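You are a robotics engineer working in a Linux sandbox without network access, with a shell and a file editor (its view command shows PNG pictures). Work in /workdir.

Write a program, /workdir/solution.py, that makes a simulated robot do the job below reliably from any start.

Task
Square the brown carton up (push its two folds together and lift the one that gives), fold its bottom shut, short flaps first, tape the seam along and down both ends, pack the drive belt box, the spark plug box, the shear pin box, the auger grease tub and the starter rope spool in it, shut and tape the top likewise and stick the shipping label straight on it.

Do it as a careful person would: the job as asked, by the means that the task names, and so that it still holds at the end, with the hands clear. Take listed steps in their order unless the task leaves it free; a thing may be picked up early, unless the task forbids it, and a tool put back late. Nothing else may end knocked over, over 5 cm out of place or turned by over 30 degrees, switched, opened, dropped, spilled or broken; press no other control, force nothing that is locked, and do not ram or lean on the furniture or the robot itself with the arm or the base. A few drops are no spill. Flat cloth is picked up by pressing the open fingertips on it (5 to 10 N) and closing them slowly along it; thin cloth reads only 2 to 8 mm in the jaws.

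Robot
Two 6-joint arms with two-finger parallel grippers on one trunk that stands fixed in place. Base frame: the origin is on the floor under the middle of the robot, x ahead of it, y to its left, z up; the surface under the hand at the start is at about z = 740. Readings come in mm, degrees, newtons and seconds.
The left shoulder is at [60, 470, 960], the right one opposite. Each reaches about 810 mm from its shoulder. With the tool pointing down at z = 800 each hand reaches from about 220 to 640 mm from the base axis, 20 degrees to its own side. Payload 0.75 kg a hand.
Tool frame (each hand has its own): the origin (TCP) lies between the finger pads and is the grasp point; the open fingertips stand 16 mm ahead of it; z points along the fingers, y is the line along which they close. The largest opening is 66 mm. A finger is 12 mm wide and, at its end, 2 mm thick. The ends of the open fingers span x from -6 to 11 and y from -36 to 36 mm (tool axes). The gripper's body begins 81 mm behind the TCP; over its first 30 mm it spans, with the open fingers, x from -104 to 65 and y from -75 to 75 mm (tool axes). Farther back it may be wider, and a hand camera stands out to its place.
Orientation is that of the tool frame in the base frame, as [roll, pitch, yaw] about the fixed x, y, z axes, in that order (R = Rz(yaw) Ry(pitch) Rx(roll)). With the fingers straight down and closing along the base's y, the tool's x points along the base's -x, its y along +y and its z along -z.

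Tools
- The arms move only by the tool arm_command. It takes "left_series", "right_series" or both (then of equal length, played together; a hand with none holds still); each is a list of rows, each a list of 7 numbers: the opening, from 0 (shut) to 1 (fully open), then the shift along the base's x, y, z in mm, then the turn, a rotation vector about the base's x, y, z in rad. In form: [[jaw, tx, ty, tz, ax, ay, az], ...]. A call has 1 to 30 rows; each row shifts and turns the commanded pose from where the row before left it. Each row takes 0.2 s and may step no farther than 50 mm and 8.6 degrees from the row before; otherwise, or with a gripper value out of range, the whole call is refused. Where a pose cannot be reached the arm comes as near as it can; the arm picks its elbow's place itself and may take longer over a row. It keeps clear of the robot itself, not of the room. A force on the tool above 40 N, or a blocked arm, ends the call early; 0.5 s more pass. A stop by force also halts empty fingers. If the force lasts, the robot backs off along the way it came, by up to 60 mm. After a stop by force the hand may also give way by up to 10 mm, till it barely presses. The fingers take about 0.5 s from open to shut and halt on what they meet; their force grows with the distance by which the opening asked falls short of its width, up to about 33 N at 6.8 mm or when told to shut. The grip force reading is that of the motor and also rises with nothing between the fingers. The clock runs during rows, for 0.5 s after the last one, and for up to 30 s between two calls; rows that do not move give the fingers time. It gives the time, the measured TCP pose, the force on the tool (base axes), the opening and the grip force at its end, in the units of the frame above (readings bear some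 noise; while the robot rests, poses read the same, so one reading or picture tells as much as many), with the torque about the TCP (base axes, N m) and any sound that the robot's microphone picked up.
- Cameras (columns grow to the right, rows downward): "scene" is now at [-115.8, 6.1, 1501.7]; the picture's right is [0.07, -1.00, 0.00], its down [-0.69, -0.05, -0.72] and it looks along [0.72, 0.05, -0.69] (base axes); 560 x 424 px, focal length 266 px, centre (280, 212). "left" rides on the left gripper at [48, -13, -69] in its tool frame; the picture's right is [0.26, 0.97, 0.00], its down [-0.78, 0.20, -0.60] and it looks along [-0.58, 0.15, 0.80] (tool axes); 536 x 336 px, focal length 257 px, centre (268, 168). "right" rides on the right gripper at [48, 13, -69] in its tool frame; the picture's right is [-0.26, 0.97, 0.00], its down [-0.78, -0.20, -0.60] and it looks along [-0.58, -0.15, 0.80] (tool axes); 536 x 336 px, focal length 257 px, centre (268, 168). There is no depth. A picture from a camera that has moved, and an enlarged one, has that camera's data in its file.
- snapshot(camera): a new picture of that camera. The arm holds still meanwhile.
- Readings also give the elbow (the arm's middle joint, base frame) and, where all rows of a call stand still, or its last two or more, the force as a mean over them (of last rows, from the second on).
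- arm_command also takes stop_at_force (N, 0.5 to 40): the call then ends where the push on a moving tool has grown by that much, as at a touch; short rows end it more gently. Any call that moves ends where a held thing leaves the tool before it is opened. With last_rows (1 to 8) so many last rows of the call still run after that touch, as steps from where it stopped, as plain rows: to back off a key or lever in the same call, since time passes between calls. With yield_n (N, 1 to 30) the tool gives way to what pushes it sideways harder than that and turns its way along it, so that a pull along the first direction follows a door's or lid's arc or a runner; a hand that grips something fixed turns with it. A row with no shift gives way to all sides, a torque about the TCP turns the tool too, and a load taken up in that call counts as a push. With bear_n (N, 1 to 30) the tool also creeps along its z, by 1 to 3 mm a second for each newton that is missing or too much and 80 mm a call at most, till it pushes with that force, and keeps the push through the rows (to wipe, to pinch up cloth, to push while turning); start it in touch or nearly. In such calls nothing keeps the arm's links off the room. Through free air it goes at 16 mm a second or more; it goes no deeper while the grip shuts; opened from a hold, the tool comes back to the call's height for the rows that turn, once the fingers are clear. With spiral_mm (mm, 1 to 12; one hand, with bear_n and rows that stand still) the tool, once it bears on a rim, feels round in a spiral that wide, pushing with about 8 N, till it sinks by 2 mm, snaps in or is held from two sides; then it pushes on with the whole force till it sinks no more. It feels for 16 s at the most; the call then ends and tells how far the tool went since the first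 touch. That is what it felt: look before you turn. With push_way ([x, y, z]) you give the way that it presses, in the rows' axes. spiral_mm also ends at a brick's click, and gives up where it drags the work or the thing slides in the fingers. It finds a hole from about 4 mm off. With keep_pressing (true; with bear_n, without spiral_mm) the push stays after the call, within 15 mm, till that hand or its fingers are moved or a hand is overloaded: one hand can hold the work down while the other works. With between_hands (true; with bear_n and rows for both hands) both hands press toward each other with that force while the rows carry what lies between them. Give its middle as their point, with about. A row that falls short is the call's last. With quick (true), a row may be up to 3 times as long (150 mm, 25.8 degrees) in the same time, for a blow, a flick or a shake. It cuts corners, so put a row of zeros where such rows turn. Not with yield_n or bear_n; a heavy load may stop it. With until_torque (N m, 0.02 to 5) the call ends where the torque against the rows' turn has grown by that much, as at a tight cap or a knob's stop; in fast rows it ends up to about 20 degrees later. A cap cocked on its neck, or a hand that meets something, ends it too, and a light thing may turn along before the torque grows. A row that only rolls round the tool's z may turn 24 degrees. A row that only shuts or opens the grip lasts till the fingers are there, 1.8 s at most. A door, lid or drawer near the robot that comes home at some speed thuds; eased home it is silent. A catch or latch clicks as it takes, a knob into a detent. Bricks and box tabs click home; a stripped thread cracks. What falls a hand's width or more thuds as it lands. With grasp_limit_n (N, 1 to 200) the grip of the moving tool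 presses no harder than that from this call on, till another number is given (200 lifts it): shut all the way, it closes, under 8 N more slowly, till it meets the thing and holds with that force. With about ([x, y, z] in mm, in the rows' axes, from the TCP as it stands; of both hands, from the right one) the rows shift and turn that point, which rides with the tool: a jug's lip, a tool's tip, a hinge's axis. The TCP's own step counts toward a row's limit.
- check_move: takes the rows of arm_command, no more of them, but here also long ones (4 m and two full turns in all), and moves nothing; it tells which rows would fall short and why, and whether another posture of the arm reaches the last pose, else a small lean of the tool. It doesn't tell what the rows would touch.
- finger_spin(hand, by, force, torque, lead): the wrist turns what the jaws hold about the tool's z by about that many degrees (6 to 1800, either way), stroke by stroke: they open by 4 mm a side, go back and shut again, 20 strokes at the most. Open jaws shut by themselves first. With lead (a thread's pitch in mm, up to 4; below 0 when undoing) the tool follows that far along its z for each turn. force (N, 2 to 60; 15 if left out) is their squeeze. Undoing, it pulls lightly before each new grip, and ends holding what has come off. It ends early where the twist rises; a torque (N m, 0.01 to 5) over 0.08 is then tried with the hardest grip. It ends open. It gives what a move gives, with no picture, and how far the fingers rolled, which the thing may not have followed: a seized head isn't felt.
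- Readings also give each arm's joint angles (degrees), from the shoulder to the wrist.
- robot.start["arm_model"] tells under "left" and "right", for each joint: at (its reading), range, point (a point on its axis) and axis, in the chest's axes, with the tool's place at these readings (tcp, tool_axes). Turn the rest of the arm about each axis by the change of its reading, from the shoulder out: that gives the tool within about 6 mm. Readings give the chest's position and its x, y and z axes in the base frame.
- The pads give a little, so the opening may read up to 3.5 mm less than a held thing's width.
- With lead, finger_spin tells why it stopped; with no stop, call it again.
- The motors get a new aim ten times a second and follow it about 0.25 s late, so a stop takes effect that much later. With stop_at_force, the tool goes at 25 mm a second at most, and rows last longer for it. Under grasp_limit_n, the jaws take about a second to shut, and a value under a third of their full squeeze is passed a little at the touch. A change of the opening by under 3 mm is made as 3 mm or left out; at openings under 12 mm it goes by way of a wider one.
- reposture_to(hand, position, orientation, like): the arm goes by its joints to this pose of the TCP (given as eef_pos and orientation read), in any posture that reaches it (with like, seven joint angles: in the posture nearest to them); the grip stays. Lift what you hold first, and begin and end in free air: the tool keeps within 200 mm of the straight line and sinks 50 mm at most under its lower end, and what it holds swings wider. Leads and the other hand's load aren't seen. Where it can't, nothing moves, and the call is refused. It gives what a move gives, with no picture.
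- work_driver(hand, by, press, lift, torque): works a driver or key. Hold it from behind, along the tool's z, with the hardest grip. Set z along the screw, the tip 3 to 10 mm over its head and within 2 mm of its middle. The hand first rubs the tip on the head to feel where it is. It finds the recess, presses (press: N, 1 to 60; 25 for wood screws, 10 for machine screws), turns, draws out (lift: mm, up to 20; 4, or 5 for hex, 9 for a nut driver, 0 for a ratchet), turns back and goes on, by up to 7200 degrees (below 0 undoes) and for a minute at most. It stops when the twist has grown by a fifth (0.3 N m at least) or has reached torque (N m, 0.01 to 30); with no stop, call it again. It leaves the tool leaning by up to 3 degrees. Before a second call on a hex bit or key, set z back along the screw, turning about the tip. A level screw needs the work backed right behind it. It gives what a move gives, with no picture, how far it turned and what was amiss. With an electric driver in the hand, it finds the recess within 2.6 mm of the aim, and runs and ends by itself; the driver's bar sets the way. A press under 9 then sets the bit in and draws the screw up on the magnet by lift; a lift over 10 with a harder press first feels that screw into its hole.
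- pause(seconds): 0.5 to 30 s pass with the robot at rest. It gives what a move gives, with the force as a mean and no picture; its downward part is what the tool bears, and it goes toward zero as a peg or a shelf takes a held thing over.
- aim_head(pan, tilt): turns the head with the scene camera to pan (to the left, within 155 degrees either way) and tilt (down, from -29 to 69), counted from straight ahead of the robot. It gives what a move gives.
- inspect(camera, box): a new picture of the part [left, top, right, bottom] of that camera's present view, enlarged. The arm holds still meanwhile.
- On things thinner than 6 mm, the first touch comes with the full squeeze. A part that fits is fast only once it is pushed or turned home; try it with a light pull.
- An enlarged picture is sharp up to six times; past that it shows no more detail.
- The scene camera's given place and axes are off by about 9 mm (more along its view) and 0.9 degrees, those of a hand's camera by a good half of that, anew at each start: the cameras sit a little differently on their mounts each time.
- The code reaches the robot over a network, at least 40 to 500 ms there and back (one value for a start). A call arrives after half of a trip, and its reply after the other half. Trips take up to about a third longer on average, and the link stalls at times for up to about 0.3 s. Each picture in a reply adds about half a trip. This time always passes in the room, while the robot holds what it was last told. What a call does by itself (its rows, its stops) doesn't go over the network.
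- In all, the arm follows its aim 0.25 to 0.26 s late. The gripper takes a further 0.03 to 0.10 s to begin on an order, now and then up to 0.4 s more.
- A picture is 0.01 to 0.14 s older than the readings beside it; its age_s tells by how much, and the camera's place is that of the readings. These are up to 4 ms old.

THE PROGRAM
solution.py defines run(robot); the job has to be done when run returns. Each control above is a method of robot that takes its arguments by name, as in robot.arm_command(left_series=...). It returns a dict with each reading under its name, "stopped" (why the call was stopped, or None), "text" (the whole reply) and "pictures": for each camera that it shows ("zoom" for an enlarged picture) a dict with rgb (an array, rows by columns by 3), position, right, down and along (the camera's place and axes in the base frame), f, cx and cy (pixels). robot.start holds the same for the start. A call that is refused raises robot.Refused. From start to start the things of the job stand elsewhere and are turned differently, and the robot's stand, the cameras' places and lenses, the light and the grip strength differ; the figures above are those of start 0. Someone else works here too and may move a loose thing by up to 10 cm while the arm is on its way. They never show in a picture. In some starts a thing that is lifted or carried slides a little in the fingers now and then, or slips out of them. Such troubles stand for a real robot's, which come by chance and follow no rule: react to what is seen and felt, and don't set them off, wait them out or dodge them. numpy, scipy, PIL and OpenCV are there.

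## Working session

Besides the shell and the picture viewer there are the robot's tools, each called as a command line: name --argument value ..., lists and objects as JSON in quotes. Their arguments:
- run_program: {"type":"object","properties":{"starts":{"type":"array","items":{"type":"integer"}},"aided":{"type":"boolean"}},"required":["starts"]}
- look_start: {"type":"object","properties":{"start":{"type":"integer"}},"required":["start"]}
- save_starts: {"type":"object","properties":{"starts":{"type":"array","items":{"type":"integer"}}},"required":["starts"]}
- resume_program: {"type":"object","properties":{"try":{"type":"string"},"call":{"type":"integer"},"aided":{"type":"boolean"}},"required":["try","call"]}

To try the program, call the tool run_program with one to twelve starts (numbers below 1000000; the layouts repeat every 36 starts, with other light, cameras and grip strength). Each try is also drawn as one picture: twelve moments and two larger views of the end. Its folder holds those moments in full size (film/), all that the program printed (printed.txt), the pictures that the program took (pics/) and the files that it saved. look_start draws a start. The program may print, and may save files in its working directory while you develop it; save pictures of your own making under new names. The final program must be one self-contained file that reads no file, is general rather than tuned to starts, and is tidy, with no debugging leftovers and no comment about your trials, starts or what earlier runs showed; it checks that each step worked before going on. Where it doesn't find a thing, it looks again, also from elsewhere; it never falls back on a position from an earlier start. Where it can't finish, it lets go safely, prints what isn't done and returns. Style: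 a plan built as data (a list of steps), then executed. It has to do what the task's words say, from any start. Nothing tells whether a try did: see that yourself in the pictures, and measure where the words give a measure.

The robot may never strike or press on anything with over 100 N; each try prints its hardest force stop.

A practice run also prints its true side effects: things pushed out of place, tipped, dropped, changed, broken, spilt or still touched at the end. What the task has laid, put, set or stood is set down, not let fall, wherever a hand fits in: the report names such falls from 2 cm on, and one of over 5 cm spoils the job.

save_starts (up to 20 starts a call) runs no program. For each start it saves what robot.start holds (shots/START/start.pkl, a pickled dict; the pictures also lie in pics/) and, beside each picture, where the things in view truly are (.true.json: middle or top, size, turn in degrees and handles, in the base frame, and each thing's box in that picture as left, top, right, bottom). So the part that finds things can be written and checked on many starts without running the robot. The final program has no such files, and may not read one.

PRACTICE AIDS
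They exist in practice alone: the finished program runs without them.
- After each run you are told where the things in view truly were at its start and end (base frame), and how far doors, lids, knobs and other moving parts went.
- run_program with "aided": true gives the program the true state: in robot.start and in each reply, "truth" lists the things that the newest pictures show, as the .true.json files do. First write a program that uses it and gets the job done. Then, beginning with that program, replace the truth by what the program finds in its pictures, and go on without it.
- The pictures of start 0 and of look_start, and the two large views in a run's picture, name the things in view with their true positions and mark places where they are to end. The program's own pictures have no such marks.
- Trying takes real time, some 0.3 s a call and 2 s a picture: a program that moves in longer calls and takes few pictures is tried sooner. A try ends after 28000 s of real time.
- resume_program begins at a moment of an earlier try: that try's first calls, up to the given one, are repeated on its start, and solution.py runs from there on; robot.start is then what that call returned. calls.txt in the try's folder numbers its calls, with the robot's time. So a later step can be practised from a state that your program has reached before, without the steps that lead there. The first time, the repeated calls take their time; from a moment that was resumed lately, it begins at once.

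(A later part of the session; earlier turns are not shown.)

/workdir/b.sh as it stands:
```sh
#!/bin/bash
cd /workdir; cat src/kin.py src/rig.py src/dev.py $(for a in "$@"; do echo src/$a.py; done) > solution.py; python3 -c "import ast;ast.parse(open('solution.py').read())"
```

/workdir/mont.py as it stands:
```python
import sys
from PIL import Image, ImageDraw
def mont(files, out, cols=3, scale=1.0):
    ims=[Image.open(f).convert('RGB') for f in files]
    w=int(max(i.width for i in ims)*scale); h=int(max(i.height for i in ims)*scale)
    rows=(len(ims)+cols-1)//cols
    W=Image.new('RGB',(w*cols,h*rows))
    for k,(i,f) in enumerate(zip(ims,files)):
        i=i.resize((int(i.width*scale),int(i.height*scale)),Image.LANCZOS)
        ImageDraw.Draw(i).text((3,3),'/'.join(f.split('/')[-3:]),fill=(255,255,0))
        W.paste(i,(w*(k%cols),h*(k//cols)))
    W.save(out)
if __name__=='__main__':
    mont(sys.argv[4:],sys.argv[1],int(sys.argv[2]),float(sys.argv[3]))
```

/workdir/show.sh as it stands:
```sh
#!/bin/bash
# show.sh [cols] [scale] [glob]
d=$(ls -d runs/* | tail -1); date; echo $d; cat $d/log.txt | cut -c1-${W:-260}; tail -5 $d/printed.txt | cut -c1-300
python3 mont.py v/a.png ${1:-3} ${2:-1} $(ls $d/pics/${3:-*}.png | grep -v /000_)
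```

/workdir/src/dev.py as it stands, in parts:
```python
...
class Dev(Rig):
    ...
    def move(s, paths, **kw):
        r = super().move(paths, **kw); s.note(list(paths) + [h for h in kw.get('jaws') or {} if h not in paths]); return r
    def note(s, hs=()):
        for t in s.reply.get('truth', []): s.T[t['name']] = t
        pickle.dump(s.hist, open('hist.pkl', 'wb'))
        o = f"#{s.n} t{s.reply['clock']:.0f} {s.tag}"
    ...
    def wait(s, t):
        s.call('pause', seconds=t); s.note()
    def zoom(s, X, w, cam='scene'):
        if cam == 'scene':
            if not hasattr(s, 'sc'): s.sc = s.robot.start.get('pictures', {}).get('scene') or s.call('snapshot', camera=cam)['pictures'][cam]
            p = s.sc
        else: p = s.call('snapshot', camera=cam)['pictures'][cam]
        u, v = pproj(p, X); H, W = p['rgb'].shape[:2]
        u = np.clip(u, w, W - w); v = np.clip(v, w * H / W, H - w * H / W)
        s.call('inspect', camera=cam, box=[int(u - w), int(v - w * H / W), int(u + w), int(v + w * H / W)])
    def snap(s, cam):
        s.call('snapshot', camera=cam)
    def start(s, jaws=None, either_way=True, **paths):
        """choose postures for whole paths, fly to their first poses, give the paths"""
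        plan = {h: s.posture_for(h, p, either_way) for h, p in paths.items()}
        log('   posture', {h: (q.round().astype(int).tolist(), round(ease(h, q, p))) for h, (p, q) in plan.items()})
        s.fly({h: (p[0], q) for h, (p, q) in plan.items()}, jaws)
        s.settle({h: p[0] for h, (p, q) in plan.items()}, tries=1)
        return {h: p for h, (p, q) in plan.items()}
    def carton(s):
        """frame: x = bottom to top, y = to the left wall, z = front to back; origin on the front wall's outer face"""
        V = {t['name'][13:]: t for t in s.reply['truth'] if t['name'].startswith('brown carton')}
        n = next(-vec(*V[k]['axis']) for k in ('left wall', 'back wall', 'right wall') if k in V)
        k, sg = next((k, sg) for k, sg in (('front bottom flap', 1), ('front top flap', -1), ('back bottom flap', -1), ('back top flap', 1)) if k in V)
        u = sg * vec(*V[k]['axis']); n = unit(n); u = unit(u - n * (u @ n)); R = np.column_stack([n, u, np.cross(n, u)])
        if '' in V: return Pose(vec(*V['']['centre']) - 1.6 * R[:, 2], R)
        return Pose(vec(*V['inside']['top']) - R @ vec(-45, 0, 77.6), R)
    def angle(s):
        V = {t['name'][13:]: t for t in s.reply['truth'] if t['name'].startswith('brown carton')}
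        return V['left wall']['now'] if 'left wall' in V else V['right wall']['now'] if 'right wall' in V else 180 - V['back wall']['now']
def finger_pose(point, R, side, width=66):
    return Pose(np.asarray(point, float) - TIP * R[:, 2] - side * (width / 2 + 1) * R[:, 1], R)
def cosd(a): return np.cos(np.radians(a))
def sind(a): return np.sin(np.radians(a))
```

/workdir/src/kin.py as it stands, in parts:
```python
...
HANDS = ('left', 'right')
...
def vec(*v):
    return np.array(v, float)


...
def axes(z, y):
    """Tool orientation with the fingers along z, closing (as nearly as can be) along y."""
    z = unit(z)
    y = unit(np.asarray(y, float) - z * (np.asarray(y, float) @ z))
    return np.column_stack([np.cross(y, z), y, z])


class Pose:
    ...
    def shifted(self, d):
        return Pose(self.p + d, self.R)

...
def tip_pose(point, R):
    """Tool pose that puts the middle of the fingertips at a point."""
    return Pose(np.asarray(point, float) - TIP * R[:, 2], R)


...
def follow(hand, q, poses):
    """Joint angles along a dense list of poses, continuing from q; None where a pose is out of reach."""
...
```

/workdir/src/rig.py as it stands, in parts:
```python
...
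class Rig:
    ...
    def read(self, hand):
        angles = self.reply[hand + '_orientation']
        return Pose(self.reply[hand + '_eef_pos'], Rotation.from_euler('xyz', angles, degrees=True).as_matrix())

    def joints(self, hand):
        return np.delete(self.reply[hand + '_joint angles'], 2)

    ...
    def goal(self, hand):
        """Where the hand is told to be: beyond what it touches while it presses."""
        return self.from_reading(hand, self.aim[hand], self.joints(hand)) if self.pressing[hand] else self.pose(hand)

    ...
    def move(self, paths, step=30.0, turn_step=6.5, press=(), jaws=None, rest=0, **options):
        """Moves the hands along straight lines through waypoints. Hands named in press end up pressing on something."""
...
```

View /workdir/v/a.png

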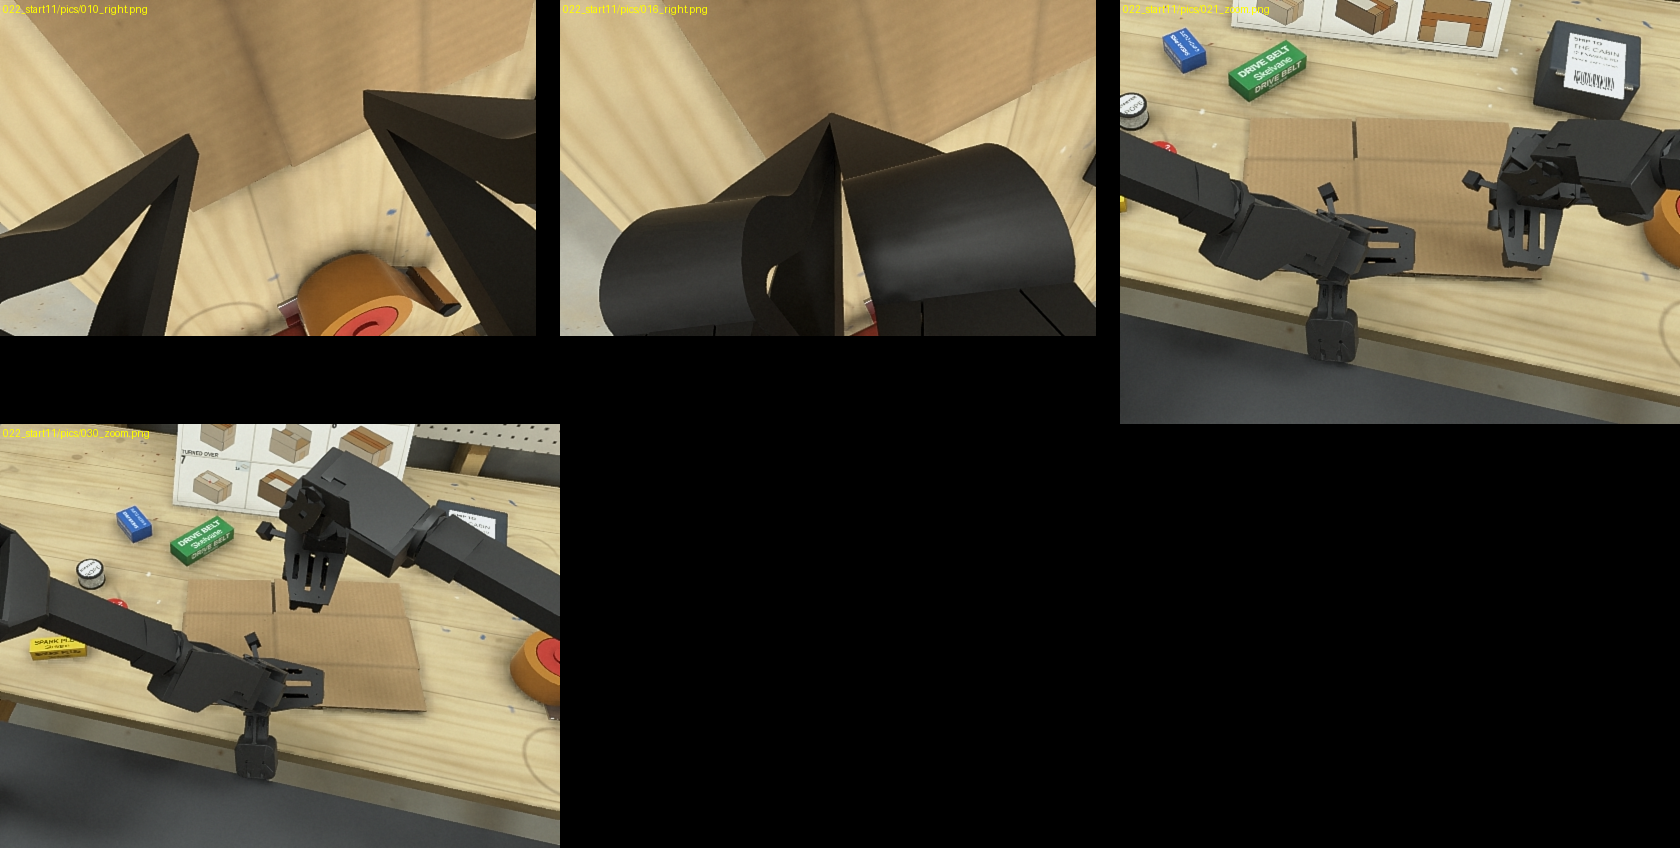

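```bash
cd /workdir && cat src/e1.py src/e2.py; for d in 005_start0 006_start21 007_start21 009_start21 010_start21 011_start21; do echo $d; cut -c1-200 runs/$d/log.txt | tail -14; done
```

```text
def finger_pose(point, R, side, width=66):
    return Pose(np.asarray(point, float) - TIP * R[:, 2] - side * (width / 2 + 1) * R[:, 1], R)
def run(robot):
    b = B(robot)
    c = b.T['brown carton']; cx, cy = c['centre'][:2]; u = heading(c['yaw'] + 180); n = np.cross(u, Z)
    P = lambda f, s, z: vec(cx, cy, z) + s * u + f * n
    RL = axes(-u * 0.7 - Z, -n)
    RR = axes(u * 0.3 - Z, u)
    b.go('above', left=tip_pose(P(-25, 125, 790), RL), right=finger_pose(P(-68, -58, 790), RR, -1), jl=1, jr=1)
    b.go('down', left=tip_pose(P(-25, 125, 741), RL), right=finger_pose(P(-68, -58, 765), RR, -1), step=10)
    b.go('in', left=b.cmd['left'].shifted(-u * 17), step=6)
    b.go('touch', right=finger_pose(P(-68, -58, 735), RR, -1), step=3, stop_at_force=3)
    b.zoom(P(-70, -40, 748), 45)
    b.go('slide', right=b.cmd['right'].shifted(u * 20 - Z * 8), step=4)
    b.zoom(P(-70, -40, 748), 45)
    b.go('slide', right=b.cmd['right'].shifted(u * 15 - Z * 3), step=4)
    b.zoom(P(-70, -40, 748), 45)
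    for a in range(6):
        b.go('raise', right=b.cmd['right'].shifted(u * a * .7 + Z * 12), step=4)
        if a % 2: b.zoom(P(-70, -40, 748), 70)
def run(robot):
    b = B(robot)
    rng = np.random.default_rng(int(b.last['left_eef_pos'][0]))
    q = {h: b.q(h) for h in HANDS}
    b.go('park', left=Pose([380, 400, 1050], b.cmd['left'].R), right=Pose([380, -400, 1050], b.cmd['right'].R))
    qc = {h: follow(h, b.q(h), [b.cmd[h]])[0] for h in HANDS}
    for i in range(45):
        paths = {}
        for h in HANDS:
            s = 1 if h == 'left' else -1
            while True:
                d = rng.normal(size=6) * ([6, 10, 12, 25, 15, 25] if i % 3 == 0 else [2.5, 4, 4, 5, 5, 5] if i % 3 == 1 else [1, 1.5, 1.5, 2, 2, 2])
                n = max(2, int(np.abs(d).max() / 3))
                P = [forward(h, qc[h] + d * (k + 1) / n)[0] for k in range(n)]
                if slack(qc[h] + d) > 8 and abs((qc[h] + d)[4]) > 25 and (qc[h] + d)[4] * qc[h][4] > 0 and abs((qc[h] + d)[3]) < 100 and all(900 < p.p[2] < 1200 and s * p.p[1] > 150 and s * p.p[1] < 650 and 250 < p.p[0] < 560 and p.R[2, 2] < .2 for p in P): break
            qc[h] = qc[h] + d; paths[h] = P
        b.go('rand', **paths, rest=i % 2)
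005_start0
right cmd [ 400. -420.  950.] err [-0.3  2.7  1.9] [0.7 1.  0.1] F [6.3, 1.5, 0.9] None [8.7, 1.8, 0.0, 109.0, 0.3, 70.9, 8.3]
right cmd [ 560. -400.  880.] err [-2.3  1.9  5. ] [ 1.   0.  -0.2] F [-8.2, -0.3, -1.4] None [6.6, 61.2, 0.0, 26.7, 4.5, 118.5, 7.8]
right cmd [ 500. -400.  950.] err [ 0.7 -0.7 -5.5] [ 1.   1.7 -0.1] F [7.4, 1.1, 0.9] None [8.4, 20.6, 0.0, 84.0, 1.3, 77.0, 8.1]
right cmd [ 530. -330.  840.] err [-4.9 -2.9  5.9] [-1.1  0.3  0.1] F [-6.5, -2.1, 0.1] None [16.8, 33.8, 0.0, 81.9, -1.0, 64.9, 107.0]
right cmd [ 500. -400.  950.] err [-1.1  2.9 -8.3] [ 0.6  1.4 -0.2] F [3.4, 0.7, -0.9] None [9.1, 20.4, 0.0, 84.9, 0.8, 76.1, 9.0]
right cmd [ 530. -470.  830.] err [-5.7  2.   8.9] [ 0.9  2.1 -0.3] F [-3.9, 1.6, 1.2] None [-0.1, 31.9, 0.0, 86.9, 1.0, 63.3, -90.3]
right cmd [ 500. -400.  950.] err [ -3.9  -2.3 -11. ] [0.8 2.  0.3] F [-1.0, -1.1, -3.2] None [8.3, 20.2, 0.0, 85.8, 1.2, 76.0, 7.7]
right cmd [ 440. -410. 1020.] err [-1.1  0.7  6.2] [ 0.9 -0.6 -0.4] F [-7.8, -0.8, -2.3] None [6.6, 28.5, 0.0, 62.4, 5.7, 123.2, 8.4]
right cmd [ 400. -300.  950.] err [ 0.7 -1.6 -0.9] [ 0.3  1.4 -0.1] F [4.9, 3.3, 0.1] None [25.8, 8.1, 0.0, 101.4, 0.9, 71.7, 25.6]
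right cmd [ 470. -275.  815.] err [-0.2 -0.1  9.5] [ 0.6 -0.5  0.4] F [1.4, 0.1, 2.9] None [32.2, 20.7, 0.0, 117.7, -49.4, 20.7, 75.5]
right cmd [ 400. -300.  950.] err [-3.7  0.4 -5.6] [-0.   1.1  0.3] F [-1.1, -0.1, -3.3] None [26.6, 7.7, 0.0, 102.8, 0.5, 70.5, 26.1]
right cmd [ 250. -200.  900.] err [2.3 1.  7.3] [ 0.3 -0.1  0.1] F [2.5, 2.7, 0.2] None [54.6, 2.3, 0.0, 117.8, 0.1, 59.6, 54.4]
right cmd [ 250. -190.  775.] err [ 1.5 -1.  22.8] [1.2 1.6 0.4] F [1.0, 0.0, 1.9] None [68.7, 15.3, 0.0, 132.8, -49.2, 30.6, 111.4]
right cmd [ 250. -200.  900.] err [-4.3 -3.2  8. ] [-0.6  2.2  0.4] F [-0.3, -0.2, -3.2] None [54.2, 2.3, 0.0, 117.7, 1.7, 61.8, 52.9]
006_start21
#15 t=21.1 arc80 | r p[ 443.1 -243.8  872.8] e[0. 0. 0.] 0.0d F[ 1.3 -0.4  0.8] w0.0 STOP stopped in row 3 (right hand): the arm was blocked; the commanded pose is now the measured one || BBF=0 BTF=0 
#16 t=24.6 arc90 | r p[ 399.6 -132.   892.8] e[-4.4 -4.8  0.5] 0.5d F[-3.7 -3.   0.4] w0.0 || BBF=0 BTF=0 BW=178 FBF=0 FTF=-0 LBF=0 LTF=0 LW=2 carton[424, 6, 742]y-83t0
#17 t=24.6 zoom || BBF=0 BTF=0 BW=178 FBF=0 FTF=-0 LBF=0 LTF=0 LW=2 carton[424, 6, 742]y-83t0
#18 t=26.5 arc80 | r p[ 402.5 -151.4  883.7] e[-1.5 -0.2 -6.5] 0.8d F[3.4 3.3 0.4] w0.0 || BBF=0 BTF=0 BW=178 FBF=0 FTF=-0 LBF=0 LTF=0 LW=2 carton[424, 6, 742]y-83t0
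#19 t=28.0 arc70 | r p[ 402.7 -175.5  873.3] e[ -1.3  -1.1 -10.7] 1.4d F[ 5.2  2.6 -2.4] w0.0 || BBF=0 BTF=0 BW=178 FBF=0 FTF=-0 LBF=0 LTF=0 LW=2 carton[424, 6, 742]y-83t0
#20 t=29.6 arc60 | r p[ 402.3 -197.1  864. ] e[-1.7 -0.9 -9.8] 1.3d F[ 5.3  1.7 -1.8] w0.0 || BBF=0 BTF=0 BW=178 FBF=0 FTF=-0 LBF=0 LTF=0 LW=2 carton[424, 6, 742]y-83t0
#21 t=31.1 arc50 | r p[ 401.8 -218.2  855.1] e[-2.2 -2.3 -4.9] 0.8d F[ 3.4  2.5 -1.6] w0.0 || BBF=0 BTF=0 BW=178 FBF=0 FTF=-0 LBF=0 LTF=0 LW=2 carton[424, 6, 742]y-83t0
#22 t=31.1 zoom || BBF=0 BTF=0 BW=178 FBF=0 FTF=-0 LBF=0 LTF=0 LW=2 carton[424, 6, 742]y-83t0
#23 t=42.2 wait || BBF=0 BTF=0 BW=178 FBF=0 FTF=-0 LBF=0 LTF=0 LW=2 carton[424, 6, 742]y-83t0
#24 t=47.7 arc | r p[399.1 -85.3 882.8] e[-4.9 -5.3 -1.2] 0.5d F[-3.7 -3.4 -0.1] w0.0 || BBF=0 BTF=0 BW=178 FBF=0 FTF=-0 LBF=0 LTF=0 LW=2 carton[424, 6, 742]y-83t0
#25 t=47.7 zoom || BBF=0 BTF=0 BW=178 FBF=0 FTF=-0 LBF=0 LTF=0 LW=2 carton[424, 6, 742]y-83t0
#26 t=53.6 arc | r p[ 401.1 -216.9  855.8] e[-2.9 -1.  -4.2] 0.7d F[ 3.1  2.1 -1.3] w0.0 || BBF=0 BTF=0 BW=178 FBF=0 FTF=-0 LBF=0 LTF=0 LW=2 carton[424, 6, 742]y-83t0
#27 t=64.4 wait || BBF=0 BTF=0 BW=178 FBF=0 FTF=-0 LBF=0 LTF=0 LW=2 carton[424, 6, 742]y-83t0
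#28 t=64.4 zoom || BBF=0 BTF=0 BW=178 FBF=0 FTF=-0 LBF=0 LTF=0 LW=2 carton[424, 6, 742]y-83t0
007_start21
#27 t=32.1 lift | r p[ 407.5 -252.8  774.2] e[-2.  -1.1 -8.7] 0.8d F[ 4.2  1.7 -4.5] w0.0 || LW=2.0 carton[411, 13, 742]y-95t0
#28 t=33.7 lower | r p[ 409.8 -251.5  768.6] e[0.3 0.2 5.7] 1.0d F[-2.  -1.5  5.4] w0.0 || LW=2.0 carton[411, 13, 742]y-95t0
#29 t=35.2 out | l p[421.1 169.8 758.2] e[-0.1 -5.3 -0.4] 0.5d F[ 2.7 -4.5  2.7] w0.0 | r p[ 411.7 -287.9  764.3] e[3.5 1.8 1.4] 0.5d F[ 3.5  0.6 -1.5] w0.0 || LW=2.0 carton[413, 44, 742]y-95t0
#30 t=36.5 above | l p[419.  177.3 798.7] e[ -5.5   1.8 -13.8] 2.0d F[-0.9 -0.6 -4.5] w0.0 | r p[ 384.4 -241.3  805.8] e[-4.1 -5.4 -9.1] 1.6d F[-0.2 -0.6 -3.1] w0.0 || LW=2.0 carton[404, 55, 769]y-98t
#31 t=38.5 down | l p[421.3 175.1 762.7] e[-3.2 -0.4  5.2] 0.4d F[-3.6  1.6  2.3] w0.0 | r p[ 390.2 -236.9  766.4] e[ 1.7 -1.   6.5] 0.9d F[0.8 0.2 2.9] w0.0 || LW=2.0 carton[405, 50, 744]y-99t1
#32 t=39.8 in | l p[423.6 164.9 761.7] e[0.1 1.4 4.2] 0.4d F[-4.1  3.9  2. ] w0.0 | r p[ 387.7 -226.   762.7] e[-2.  -4.1  2.8] 0.5d F[-4.4 -3.9  2.2] w0.0 || LW=2.0 carton[408, 40, 744]y-99t1
#33 t=40.7 in | l p[425.3 165.3 760.8] e[2.4 7.7 3.3] 0.3d F[-5.8 11.2  4.8] w0.0 | r p[ 389.  -225.5  761.2] e[-1.3 -9.6  1.3] 0.3d F[ -5.1 -11.6   5.2] w0.0 || LW=2.0 carton[410, 41, 743]y-99t1
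#34 t=41.9 in | l p[427.4 165.4 760.6] e[ 5.  13.8  3.1] 0.6d F[-6.5 18.1  8.3] w0.0 | r p[ 392.  -225.   760.9] e[  1.2 -15.    1. ] 0.8d F[ -7.8 -19.3  11. ] w0.0 || LW=2.0 carton[412, 41, 743]y-99t
#35 t=42.8 in | l p[429.7 165.5 759.7] e[ 7.8 19.9  2.2] 1.0d F[-7.4 25.8 10.2] w0.0 | r p[ 394.6 -224.8  761.5] e[  3.3 -20.8   1.6] 1.3d F[-10.9 -27.2  13.8] w0.0 || LW=2.0 carton[414, 41, 742]y-98t
#36 t=44.0 in | l p[431.2 165.9 759.5] e[0. 0. 0.] 0.0d F[0.9 1.7 3.4] w0.0 | r p[ 397.5 -224.   762. ] e[0. 0. 0.] 0.0d F[ 0.6 -1.   3.2] w0.0 STOP row 1 (right hand): the force on the tool passed it
#37 t=44.0 zoom || LW=2.0 carton[416, 41, 742]y-98t0
#38 t=45.9 lift | r p[ 394.6 -225.3  771.8] e[ -2.9  -1.3 -10.2] 0.8d F[ 4.2  2.7 -4.2] w0.0 || LW=2.0 carton[415, 40, 746]y-99t1
#39 t=47.4 lower | r p[ 398.5 -223.5  766.1] e[1.  0.5 4.1] 0.7d F[ 0.1 -0.3  1.1] w0.0 || LW=2.0 carton[417, 42, 744]y-98t0
#40 t=48.9 out | l p[419.  164.4 764.4] e[-15.3 -37.4   4.9] 2.8d F[  2.1 -35.1  -3.9] w0.0 | r p[ 383.3 -225.7  767.8] e[-10.9  36.2   5.8] 3.7d F[ 4.  36.6 -2.5] w0.0 || LW=2.0 carton[403, 39, 748]y
009_start21
#6 t=10.3 slide | l p[289.7 -49.4 794.4] e[-1.  -1.4  6.3] 0.4d F[-1.8  4.3  1.8] w66.1 || LW=2.0 carton[404, -7, 746]y-90t2
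#7 t=10.3 zoom || LW=2.0 carton[404, -7, 746]y-90t2
#8 t=12.8 slide | l p[290.7 -73.5 795. ] e[ 0.  -0.5  9.9] 0.8d F[-4.4 11.2  9.2] w65.8 || LW=2.0 carton[373, -13, 746]y-80t2
#9 t=12.8 zoom || LW=2.0 carton[372, -13, 745]y-80t2
#10 t=12.8 snap left || LW=2.0 carton[372, -13, 745]y-80t2
#11 t=15.4 raise | l p[288.8 -71.5 797.7] e[ -5.6   1.5 -18.3] 1.9d F[ 0.9 -2.3 -3.4] w66.1 || LW=2.0 carton[372, -12, 745]y-80t2
#12 t=17.0 raise | l p[299.2 -70.  811.9] e[ -5.8   3.  -22.4] 2.2d F[ 0.  -0.1 -3.1] w66.1 || LW=2.0 carton[372, -12, 745]y-80t2
#13 t=18.5 raise | l p[316. -72. 826.] e[ -5.2   1.  -21.9] 2.2d F[-1.  -1.6 -2.5] w66.1 || LW=2.0 carton[372, -12, 745]y-80t2
#14 t=20.1 raise | l p[336.3 -72.8 840.9] e[ -4.8   0.2 -14.3] 1.6d F[-0.6  1.2 -1.2] w66.1 || LW=2.0 carton[372, -12, 745]y-80t2
#15 t=20.1 zoom || LW=2.0 carton[372, -12, 745]y-80t2
#16 t=21.8 off | l p[309.4 -74.5 838.1] e[ -1.7  -1.5 -17.1] 1.5d F[ 4.3 -4.5 -3.4] w66.1 || LW=2.0 carton[372, -12, 745]y-80t2
#17 t=24.1 off | l p[310.2 -18.9 884. ] e[ -0.9  -5.9 -11.2] 1.1d F[ 2.6 -4.3 -2.3] w66.1 || LW=2.0 carton[372, -12, 745]y-80t2
#18 t=29.8 wait || LW=2.0 carton[372, -12, 745]y-80t2
#19 t=29.8 zoom || LW=2.0 carton[372, -12, 745]y-80t2
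010_start21
#5 t=8.8 zoom || LW=2.0 carton[404, -16, 742]y-90t0
#6 t=11.1 slide | r p[338.3 -18.9 777. ] e[ 2.5 -1.3  8.1] 0.7d F[-4.3 -8.2  5.5] w66.1 || LW=2.0 carton[404, -16, 742]y-90t0
#7 t=11.1 zoom || LW=2.0 carton[404, -16, 742]y-90t0
#8 t=13.0 slide | r p[340.6  -3.9 776.1] e[ 4.8 -1.3 10.2] 1.0d F[ -4.3 -10.6   8.1] w66.1 || LW=2.0 carton[405, -15, 742]y-90t0
#9 t=13.0 zoom || LW=2.0 carton[405, -15, 742]y-90t0
#10 t=14.6 raise | r p[338.4  -4.6 776.3] e[ 2.6 -2.  -1.6] 0.2d F[-1.1 -3.2  1.7] w65.8 || LW=2.0 carton[404, -15, 742]y-90t0
#11 t=16.1 raise | r p[333.9  -7.7 775.6] e[ -1.9  -5.8 -14.3] 1.6d F[-0.9 -1.6 -2.6] w66.1 || LW=2.0 carton[404, -15, 742]y-91t0
#12 t=16.1 zoom || LW=2.0 carton[404, -15, 742]y-91t0
#13 t=18.0 raise | r p[333.1  -7.1 783.4] e[ -2.7  -6.6 -18.5] 2.0d F[-1.1 -1.  -3.4] w66.1 || LW=2.0 carton[404, -15, 742]y-90t0
#14 t=19.5 raise | r p[333.3  -4.4 794.5] e[ -2.5  -6.  -19.4] 2.0d F[ 0.2 -0.3 -3.7] w66.1 || LW=2.0 carton[404, -15, 742]y-90t0
#15 t=19.5 zoom || LW=2.0 carton[404, -15, 742]y-90t0
#16 t=21.4 raise | r p[333.8  -2.  806.9] e[ -2.   -6.4 -19. ] 2.0d F[-0.2 -0.6 -2.9] w66.1 || LW=2.0 carton[404, -15, 742]y-90t0
#17 t=22.9 raise | r p[333.7   2.2 819.3] e[ -2.1  -5.7 -18.6] 2.0d F[-0.4 -0.6 -3.1] w66.1 || LW=2.0 carton[404, -15, 742]y-90t0
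#18 t=22.9 zoom || LW=2.0 carton[404, -15, 742]y-90t0
011_start21
#33 t=64.3 rand | l p[292.2 446.6 978.4] e[-4.1  1.7 -0.1] 1.7d F[ 0.8  0.1 -2.7] w66.1 | r p[ 336.  -475.2 1125.1] e[1.7 1.9 2.2] 1.7d F[ 0.7 -0.3 -2.2] w66.1 || 
#34 t=65.7 rand | l p[291.8 444.4 977.9] e[-0.4  2.3  3.2] 0.5d F[ 5.  -1.5  1. ] w66.1 | r p[ 318.2 -460.5 1130.1] e[3.5 2.  2.1] 1.5d F[ 0.9 -0.2 -1.7] w66.1 || 
#35 t=68.0 rand | l p[ 264.2  426.8 1050.3] e[ 1.2  1.5 -0.6] 0.9d F[ 1.9 -0.4 -2.8] w66.1 | r p[ 277.  -414.7 1030.7] e[ 1.9 -1.7 11.6] 1.5d F[0.4 0.5 2.8] w66.1 || 
#36 t=69.3 rand | l p[ 251.9  414.1 1045.3] e[-1.6  1.6  4.8] 1.1d F[-2.8  2.2 -2.8] w66.1 | r p[ 299.4 -388.7 1026.9] e[-0.  -2.9  7.7] 0.6d F[-3.7 -2.9 -1.4] w66.1 || 
#37 t=70.7 rand | l p[ 255.8  411.1 1049.4] e[-1.   0.6  2.6] 0.2d F[-3.4  0.8 -2.1] w66.1 | r p[ 289.1 -397.1 1034.6] e[1.9 2.9 5.6] 0.8d F[ 1.9  1.1 -0.1] w66.1 || 
#38 t=73.2 rand | l p[ 292.8  430.3 1060.8] e[-1.5 -0.3  3.8] 1.0d F[-4.1  1.7 -2.6] w66.1 | r p[ 361.8 -413.  1052.8] e[0.6 2.4 3.5] 1.5d F[3.9 3.3 1.5] w66.1 || 
#39 t=74.7 rand | l p[ 304.5  431.1 1041.3] e[-0.2  0.6  7. ] 1.1d F[ 0.2 -0.4  2.7] w66.1 | r p[ 360.8 -385.9 1042.2] e[2.9 1.4 5.3] 1.4d F[3.7 2.4 1.4] w66.1 || 
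#40 t=75.9 rand | l p[ 299.2  435.4 1033. ] e[1.9 0.1 6.8] 1.7d F[ 0.3 -0.2  0.8] w66.1 | r p[ 356.9 -374.9 1039.2] e[ 1.9 -0.   8.7] 1.3d F[1.5 0.7 1.2] w66.1 || 
#41 t=79.6 rand | l p[361.2 334.1 986.5] e[-1.6  3.2  5. ] 1.3d F[-4.9  2.  -0.2] w66.1 | r p[ 422.4 -328.4 1106. ] e[-0.5 -1.6  4.3] 1.7d F[-4.2 -3.  -1.9] w66.1 || 
#42 t=80.8 rand | l p[350.2 319.4 999.2] e[ 2.3  3.8 -3.7] 2.0d F[ 5.9 -1.7  0.5] w66.1 | r p[ 397.8 -303.4 1081.9] e[4.5 0.6 4.4] 1.4d F[3.1 2.4 0.6] w66.1 || 
#43 t=82.1 rand | l p[356.3 321.  997.1] e[-2.2  2.3  0. ] 1.9d F[-2.   1.1 -1.3] w66.1 | r p[ 395.4 -306.8 1083.5] e[2.8 3.5 0.8] 2.3d F[3.6 5.7 1.1] w66.1 || 
#44 t=85.1 rand | l p[ 322.9  262.5 1047.9] e[ 3.   1.  -1.6] 1.3d F[ 3.9 -0.7 -0.3] w66.1 | r p[ 407.4 -339.5 1194.5] e[ 3.5  6.  -2.3] 3.1d F[-0.1  1.  -2.5] w66.1 || 
#45 t=86.6 rand | l p[ 335.3  263.7 1019.3] e[ 1.2  1.6 -3.4] 2.2d F[ 6.7 -0.3 -1. ] w66.1 | r p[ 391. -347. 1191.] e[4.9 4.1 3.5] 2.3d F[2.5 2.1 1.2] w66.1 || 
#46 t=87.8 rand | l p[ 328.   268.  1016.6] e[ 2.4  1.7 -4.3] 2.0d F[ 5.5 -1.3 -0.4] w66.1 | r p[ 385.4 -347.7 1196.2] e[4.4 4.9 2.9] 2.5d F[4.  2.5 2.7] w66.1 || 
```

```bash
cd /workdir && cat > src/e8.py <<'E'
def run(robot):
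    b = Dev(robot); b.wait(0.5)
    C = b.carton(); n, u = C.R[:, 0], C.R[:, 1]
    P = lambda f, s, z: C @ vec(f, s, z)
    first = True
    for la, ld in ((40, 10), (30, 24), (12, 10), (40, 40)):
        opn = la < 20
        RL = axes(-u * sind(la) - Z * cosd(la), u); RR = axes(u * sind(ld) - Z * cosd(ld), u)
        A = (lambda s, z: finger_pose(P(0, s, z), RL, 1)) if opn else (lambda s, z: tip_pose(P(0, s, z), RL))
        D = lambda s, z: tip_pose(P(0, s, z), RR)
        b.tag = f'above {la} {ld}'
        if first: b.start(jaws={'left': 66 * opn, 'right': 0}, either_way=False, left=[A(130, 40)], right=[D(-280, 40)])
        else: b.move({'left': A(130, 40), 'right': D(-280, 40)}, jaws={'left': 66 * opn})
        first = False
        b.tag = 'down'
        b.move({'left': A(130, -4), 'right': D(-280, 0)}, step=12, press=HANDS)
        b.tag = 'in'
        b.move({'left': A(92, -6), 'right': D(-242, 0)}, step=6, press=HANDS)
        b.tag = 'lift'
        b.move({'left': A(92, -6), 'right': D(-238, 22)}, step=6, press=HANDS)
        b.move({'left': A(86, -6), 'right': D(-232, 36)}, step=6, press=HANDS)
        b.zoom(P(0, -100, 20), 80)
        if b.angle() > 8: break
        b.tag = 'back'
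        b.move({'left': A(100, -4), 'right': D(-250, 6)}, step=8, press=HANDS)
        b.move({'left': [A(130, 0), A(130, 40)], 'right': [D(-280, 0), D(-280, 40)]}, step=15)
        C = b.carton(); n, u = C.R[:, 0], C.R[:, 1]
E
./b.sh e8
```

```text
(no output)
```

run_program --starts '[22]' --aided true

```text
start 22: the program ran to its end; ended at 49 s after 34 calls; force stops 3, the hardest at 44 N; side effects: none; picture: runs/023_start22/film.png
truly, at the start (base frame, mm): drive belt box middle [562.0, 139.0, 753.0], turned -174.0 degrees; brown carton inside top [325.0, 70.0, 818.0], turned -90.0 degrees; spark plug box middle [374.0, 417.0, 752.0], turned 113.0 degrees; shear pin box middle [587.0, 270.0, 754.0], turned -155.0 degrees; auger grease tub middle [540.0, 34.0, 758.0], turned -16.0 degrees; starter rope spool middle [289.0, 379.0, 755.0], turned -103.0 degrees; shipping label middle [515.0, -275.0, 815.0], turned -90.0 degrees; brown carton back bottom flap middle [281.0, -80.0, 751.0], turned to 0.0 degrees (shut 90.0, open 0.0); brown carton back wall middle [370.0, -80.0, 751.0], turned to 178.0 degrees (shut 90.0, open 0.0); brown carton front bottom flap middle [281.0, 70.0, 742.0], turned to 0.0 degrees (shut 90.0, open 0.0); brown carton left bottom flap middle [285.0, 105.0, 748.0], turned to 0.0 degrees (shut 90.0, open 0.0); brown carton back top flap middle [459.0, -80.0, 751.0], turned to 0.0 degrees (shut 90.0, open 0.0); brown carton left wall middle [370.0, 105.0, 748.0], turned to 2.0 degrees (shut 90.0, open 0.0); brown carton front top flap middle [459.0, 70.0, 742.0], turned to 0.0 degrees (shut 90.0, open 0.0); brown carton left top flap middle [455.0, 105.0, 748.0], turned to 0.0 degrees (shut 90.0,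 open 0.0); label feeder middle [541.0, -275.0, 777.0], turned -90.0 degrees
truly, at the end (base frame, mm): drive belt box middle [567.0, 138.0, 753.0], turned -174.0 degrees; brown carton inside top [292.0, 111.0, 819.0], turned -99.0 degrees; spark plug box middle [374.0, 417.0, 752.0], turned 113.0 degrees; shear pin box middle [587.0, 270.0, 754.0], turned -155.0 degrees; auger grease tub middle [540.0, 34.0, 758.0], turned -16.0 degrees; starter rope spool middle [289.0, 379.0, 755.0], turned -103.0 degrees; shipping label middle [515.0, -275.0, 815.0], turned -90.0 degrees; brown carton right wall middle [309.0, -79.0, 744.0], turned to 2.0 degrees (shut 90.0, open 0.0); brown carton right top flap middle [393.0, -91.0, 745.0], turned to 0.4 degrees (shut 90.0, open 0.0); brown carton left wall middle [341.0, 139.0, 748.0], turned to 2.0 degrees (shut 90.0, open 0.0); brown carton back wall middle [314.0, -44.0, 751.0], turned to 178.0 degrees (shut 90.0, open 0.0); brown carton back top flap middle [402.0, -57.0, 751.0], turned to -0.1 degrees (shut 90.0, open 0.0); brown carton left top flap middle [425.0, 127.0, 748.0], turned to 0.4 degrees (shut 90.0, open 0.0); brown carton left bottom flap middle [257.0, 152.0, 748.0], turned to 0.4 degrees (shut 90.0, open 0.0); red tape gun middle [374.0, -416.0, 769.0], turned 10.0 degrees; brown carton front top flap middle [424.0, 91.0, 742.0], turned to -0.0 degrees (shut 90.0, open 0.0)
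truly, parts that move: brown carton back bottom flap turns from 90 (shut) to 0 (open) degrees: 0 at the start, 0 to 0.2 on the way, 0.2 at the end; brown carton back wall turns from 90 (shut) to 0 (open) degrees: 178 at the start, 178 to 178 on the way, 178 at the end; brown carton front bottom flap turns from 90 (shut) to 0 (open) degrees: 0 at the start, -0.1 to 0.1 on the way, -0 at the end; brown carton left bottom flap turns from 90 (shut) to 0 (open) degrees: 0 at the start, 0 to 0.4 on the way, 0.4 at the end; brown carton back top flap turns from 90 (shut) to 0 (open) degrees: 0 at the start, -0.4 to 0 on the way, -0.1 at the end; brown carton left wall turns from 90 (shut) to 0 (open) degrees: 2 at the start, 2 to 2 on the way, 2 at the end; brown carton front top flap turns from 90 (shut) to 0 (open) degrees: 0 at the start, 0 to 0.2 on the way, -0 at the end; brown carton left top flap turns from 90 (shut) to 0 (open) degrees: 0 at the start, 0 to 0.4 on the way, 0.4 at the end
```

```bash
cd /workdir && ./show.sh 2 1
```

```text
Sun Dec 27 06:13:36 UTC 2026
runs/023_start22
#0 t0 start || 
#1 t1 start
   posture {'left': ([23, 26, 124, 74, 38, -41], 30), 'right': ([36, 24, 113, 13, 38, 26], 30)}
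#2 t4 above 40 10 |l 365 212 792 e -5 2 0 F 0 0 1 w0 |r 366 -215 798 e -4 -2 2 F 3 3 -2 w0
#3 t5 above 40 10 |l 369 212 792 e -1 1 -1 F -4 1 2 w0 |r 370 -214 796 e 0 -1 -1 F -3 -3 1 w0
#4 t7 down |l 370 211 750 e 0 1 1 F -2 2 2 w0 |r 370 -212 757 e 0 1 1 F -2 -2 2 w0
#5 t9 in |l 382 189 748 e 12 17 1 F -9 29 20 w0 |r 372 -191 756 e 2 -17 0 F -12 -24 16 w0
#6 t10 lift |l 383 187 748 e 13 15 1 F -7 25 16 w0 |r 373 -192 767 e 3 -22 -12 F -1 -19 -4 w0
#7 t11 lift |l 385 186 748 e 15 20 1 F -8 33 21 w0 |r 376 -192 779 e 6 -28 -13 F -1 -26 -3 w0
#9 t13 back |l 377 188 748 e 7 8 -1 F 5 7 -1 w0 |r 372 -193 759 e 2 -10 -3 F 1 -9 1 w0 ||  car 372 73 743 y-90 t0
#10 t15 back |l 371 210 792 e 1 0 -1 F 4 -2 -3 w0 |r 370 -214 796 e 0 -1 0 F -1 1 -3 w0 ||  car 364 93 742 y-91 t0
#11 t16 above 30 24 |l 366 231 795 e -1 0 1 F 0 1 -3 w0 |r 359 -193 796 e 1 1 1 F 4 3 -1 w0
#12 t18 down |l 366 231 751 e 0 0 1 F -2 2 3 w0 |r 358 -194 755 e 0 0 0 F -2 -2 3 w0
#13 t20 in |l 375 211 750 e 9 18 2 F 1 0 0 w0 |r 359 -172 755 e 0 -16 0 F 0 0 0 w0 STOP stopped in row 7 (right hand): the force on the tool passed its limit at 40 N (the reading ||  car 370 98 742 y-92 t0
#14 t22 lift |l 377 209 750 e 11 16 2 F -6 28 19 w0 |r 361 -173 760 e 2 -21 -17 F -2 -23 -4 w0 ||  car 371 95 743 y-92 t1
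#15 t23 lift |l 377 209 750 e 11 22 2 F -1 2 5 w0 |r 364 -173 766 e 5 -28 -25 F 0 -4 1 w0 STOP stopped in row 3 (left hand): the force on the tool passed its limit at 41 N (the readings ||  car 372 95 745 y-92 t2
#17 t24 back |l 374 210 750 e 8 9 0 F 7 12 4 w0 |r 361 -173 755 e 2 -10 -6 F 1 -13 7 w0 || 
#18 t26 back |l 366 231 792 e -1 0 -3 F 3 -3 -4 w0 |r 356 -194 790 e -2 0 -5 F -1 1 -4 w0
#19 t28 above 12 10 |l 365 212 847 e 2 1 -1 F -1 0 -4 w66 |r 348 -168 788 e 0 0 0 F -4 -3 1 w0
#20 t29 down |l 365 220 805 e 2 4 1 F 1 4 1 w65 |r 352 -161 767 e 4 2 18 F -12 -17 33 w0
#21 t30 in |l 366 223 798 e 4 44 0 F 4 1 -1 w65 |r 354 -159 766 e 4 -34 13 F 0 -1 9 w1 STOP stopped in row 3 (right hand): the force on the tool passed its limit at 44 N (the reading
#22 t33 lift |l 362 186 796 e 0 7 -2 F -4 10 0 w64 |r 353 -130 776 e 3 -6 1 F -4 -9 7 w1
#23 t34 lift |l 359 174 797 e -2 1 0 F -4 4 1 w66 |r 349 -121 786 e -1 -1 -5 F -1 -1 -4 w0
#25 t36 back |l 356 182 794 e -6 -5 -7 F 6 -13 -13 w66 |r 351 -119 778 e 2 15 20 F -3 5 30 w0 ||  car 342 39 775 y-93 t8
#26 t37 back |l 362 210 848 e -1 -1 0 F 0 0 -4 w66 |r 348 -170 785 e 0 -2 -3 F 3 4 -2 w0 ||  car 343 69 813 y-95 t17
#27 t39 above 40 40 |l 357 189 902 e 2 -2 1 F 4 -4 -2 w0 |r 316 -218 782 e -1 3 3 F 0 2 1 w0 ||  car 336 91 742 y-99 t0 gun 374 -416 769 y10 t0 heard: thud
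#28 t41 down |l 355 202 860 e -1 -1 1 F 2 0 2 w0 |r 319 -210 749 e 2 -1 8 F -9 -16 26 w0 ||  car 336 91 742 y-99 t0
#29 t43 in |l 350 168 846 e -3 1 0 F -4 4 1 w0 |r 320 -174 751 e 0 -1 -1 F 0 -2 -5 w0 ||  car 336 103 742 y-99 t0
#30 t44 lift |l 350 168 846 e -2 0 0 F -3 3 2 w0 |r 321 -177 773 e 0 -2 -1 F 2 2 -5 w0 ||  car 336 104 742 y-99 t0
#31 t45 lift |l 350 162 844 e -2 1 0 F -2 3 2 w0 |r 320 -175 788 e -1 -1 -2 F 3 1 -4 w0
#33 t47 back |l 352 175 850 e -1 0 -1 F 4 -3 -3 w0 |r 320 -184 755 e 0 -2 0 F -2 -2 3 w0 || 
#34 t49 back |l 354 191 900 e -1 1 -1 F -1 0 -4 w0 |r 317 -221 780 e 1 0 0 F 2 2 -5 w0 ||  gun 374 -416 769 y10 t0
```

View /workdir/v/a.png

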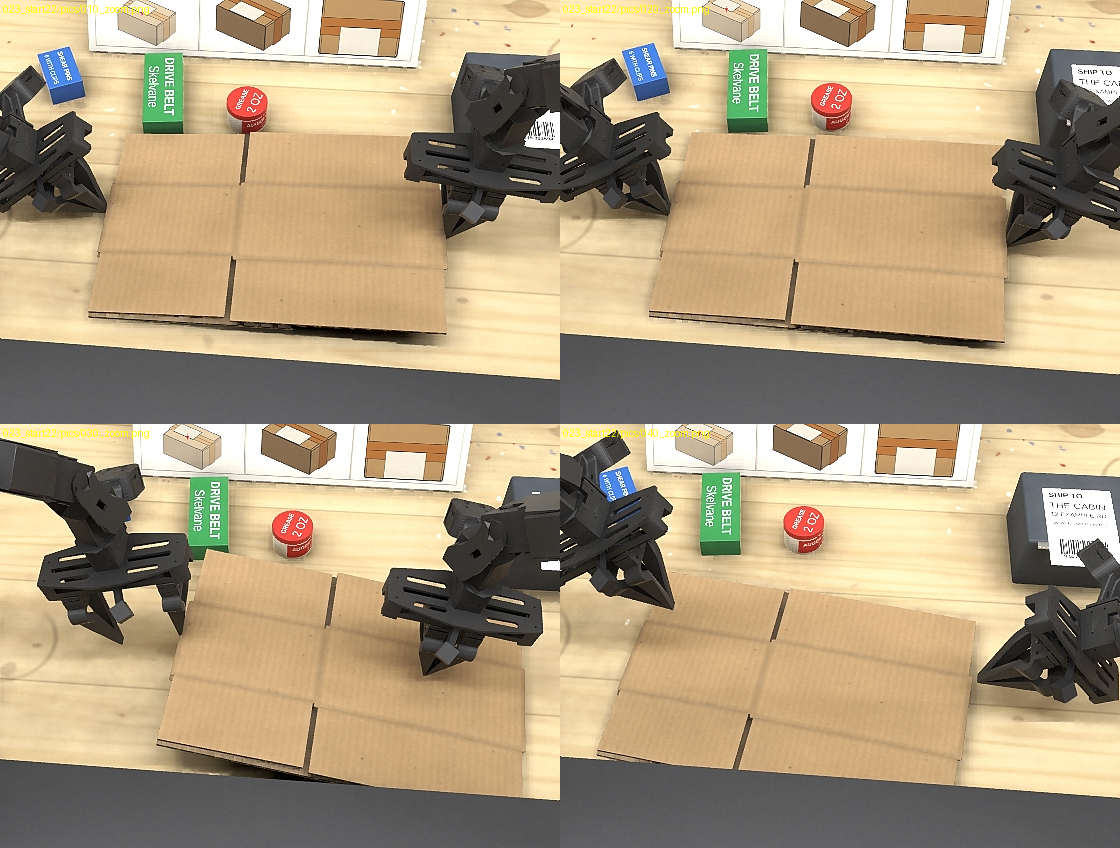

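```bash
cd /workdir && python3 - <<'E'
s=open('src/dev.py').read()
s=s.replace("""        r = super().move(paths, **kw); s.note(""","""        r = super().move(paths, **kw)
        if not r and 'short' not in s.reply['text']:
            s.hist[-1][3]['cmd'] = {h: (follow(h, s.joints(h), [s.aim[h]])[0], s.lag[h]) for h in paths if s.pressing[h]}
        s.note(""")
s=s.replace("""        k, sg = next((k, sg)""","""        if flat: n[2] = 0
        k, sg = next((k, sg)""").replace("def carton(s):","def carton(s, flat=False):")
open('src/dev.py','w').write(s)
E
cat > src/e7.py <<'E'
def run(robot):
    b = Dev(robot); b.wait(0.5)
    C = b.carton(); n, u = C.R[:, 0], C.R[:, 1]
    P = lambda f, s, z: C @ vec(f, s, z)
    RL = axes(-u * 0.6 - Z, -u); RR = axes(n * 0.3 - Z, n); S = -200
    b.tag = 'above'
    pl = b.start(jaws={'left': 0, 'right': 66}, either_way=False, left=[tip_pose(P(0, -85, 50), RL)], right=[finger_pose(P(-137, S, 50), RR, -1)])
    b.tag = 'down'
    b.move({'left': tip_pose(P(0, -85, -22), RL), 'right': finger_pose(P(-137, S, 0), RR, -1)}, step=12, press=HANDS)
    b.tag = 'in'
    b.move({'right': finger_pose(P(-117, S, 0), RR, -1)}, step=5, press=HANDS)
    b.tag = 'arc'
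    for a in (10, 20, 30, 40):
        b.move({'right': finger_pose(P(-50 - 76 * cosd(a) + 11, S, 2 + 76 * sind(a)), RR, -1)}, step=7, press=HANDS)
    b.move({'right': finger_pose(P(-66, S, 58), RR, -1)}, step=8, press=HANDS)
    b.snap('right')
    b.tag = 'pinch'
    for w in (44, 22, 0):
        b.move({'right': finger_pose(P(-66, S, 58), RR, -1, w)}, jaws={'right': w}, step=6, press=HANDS)
    b.move({}, jaws={'right': 0}, rest=2, press=HANDS)
    b.snap('right')
    b.tag = 'left up'
    b.move({'left': tip_pose(P(0, -85, 20), RL)})
    R2 = axes(n * cosd(60) - Z * sind(60), -n)
    b.move({'left': [tip_pose(P(0, 10, 100), RL), tip_pose(P(-110, 40, 100), R2), tip_pose(P(-100, -70, 60), R2), tip_pose(P(-90, -70, 25), R2)]})
    b.tag = 'press'
    b.move({'left': tip_pose(P(-88, -70, -22), R2)}, step=8, press=HANDS)
    b.zoom(P(-50, -100, 40), 90)
    G = b.goal('right')
    b.tag = 'open'
    for a in (10, 20, 30, 45, 60, 75, 90):
        b.move({'right': G.shifted(150 * (u * (1 - cosd(a)) + Z * sind(a)))}, step=10, press=HANDS)
    b.zoom(P(-50, -50, 80), 110)
E
./b.sh e7
```

```text
(no output)
```

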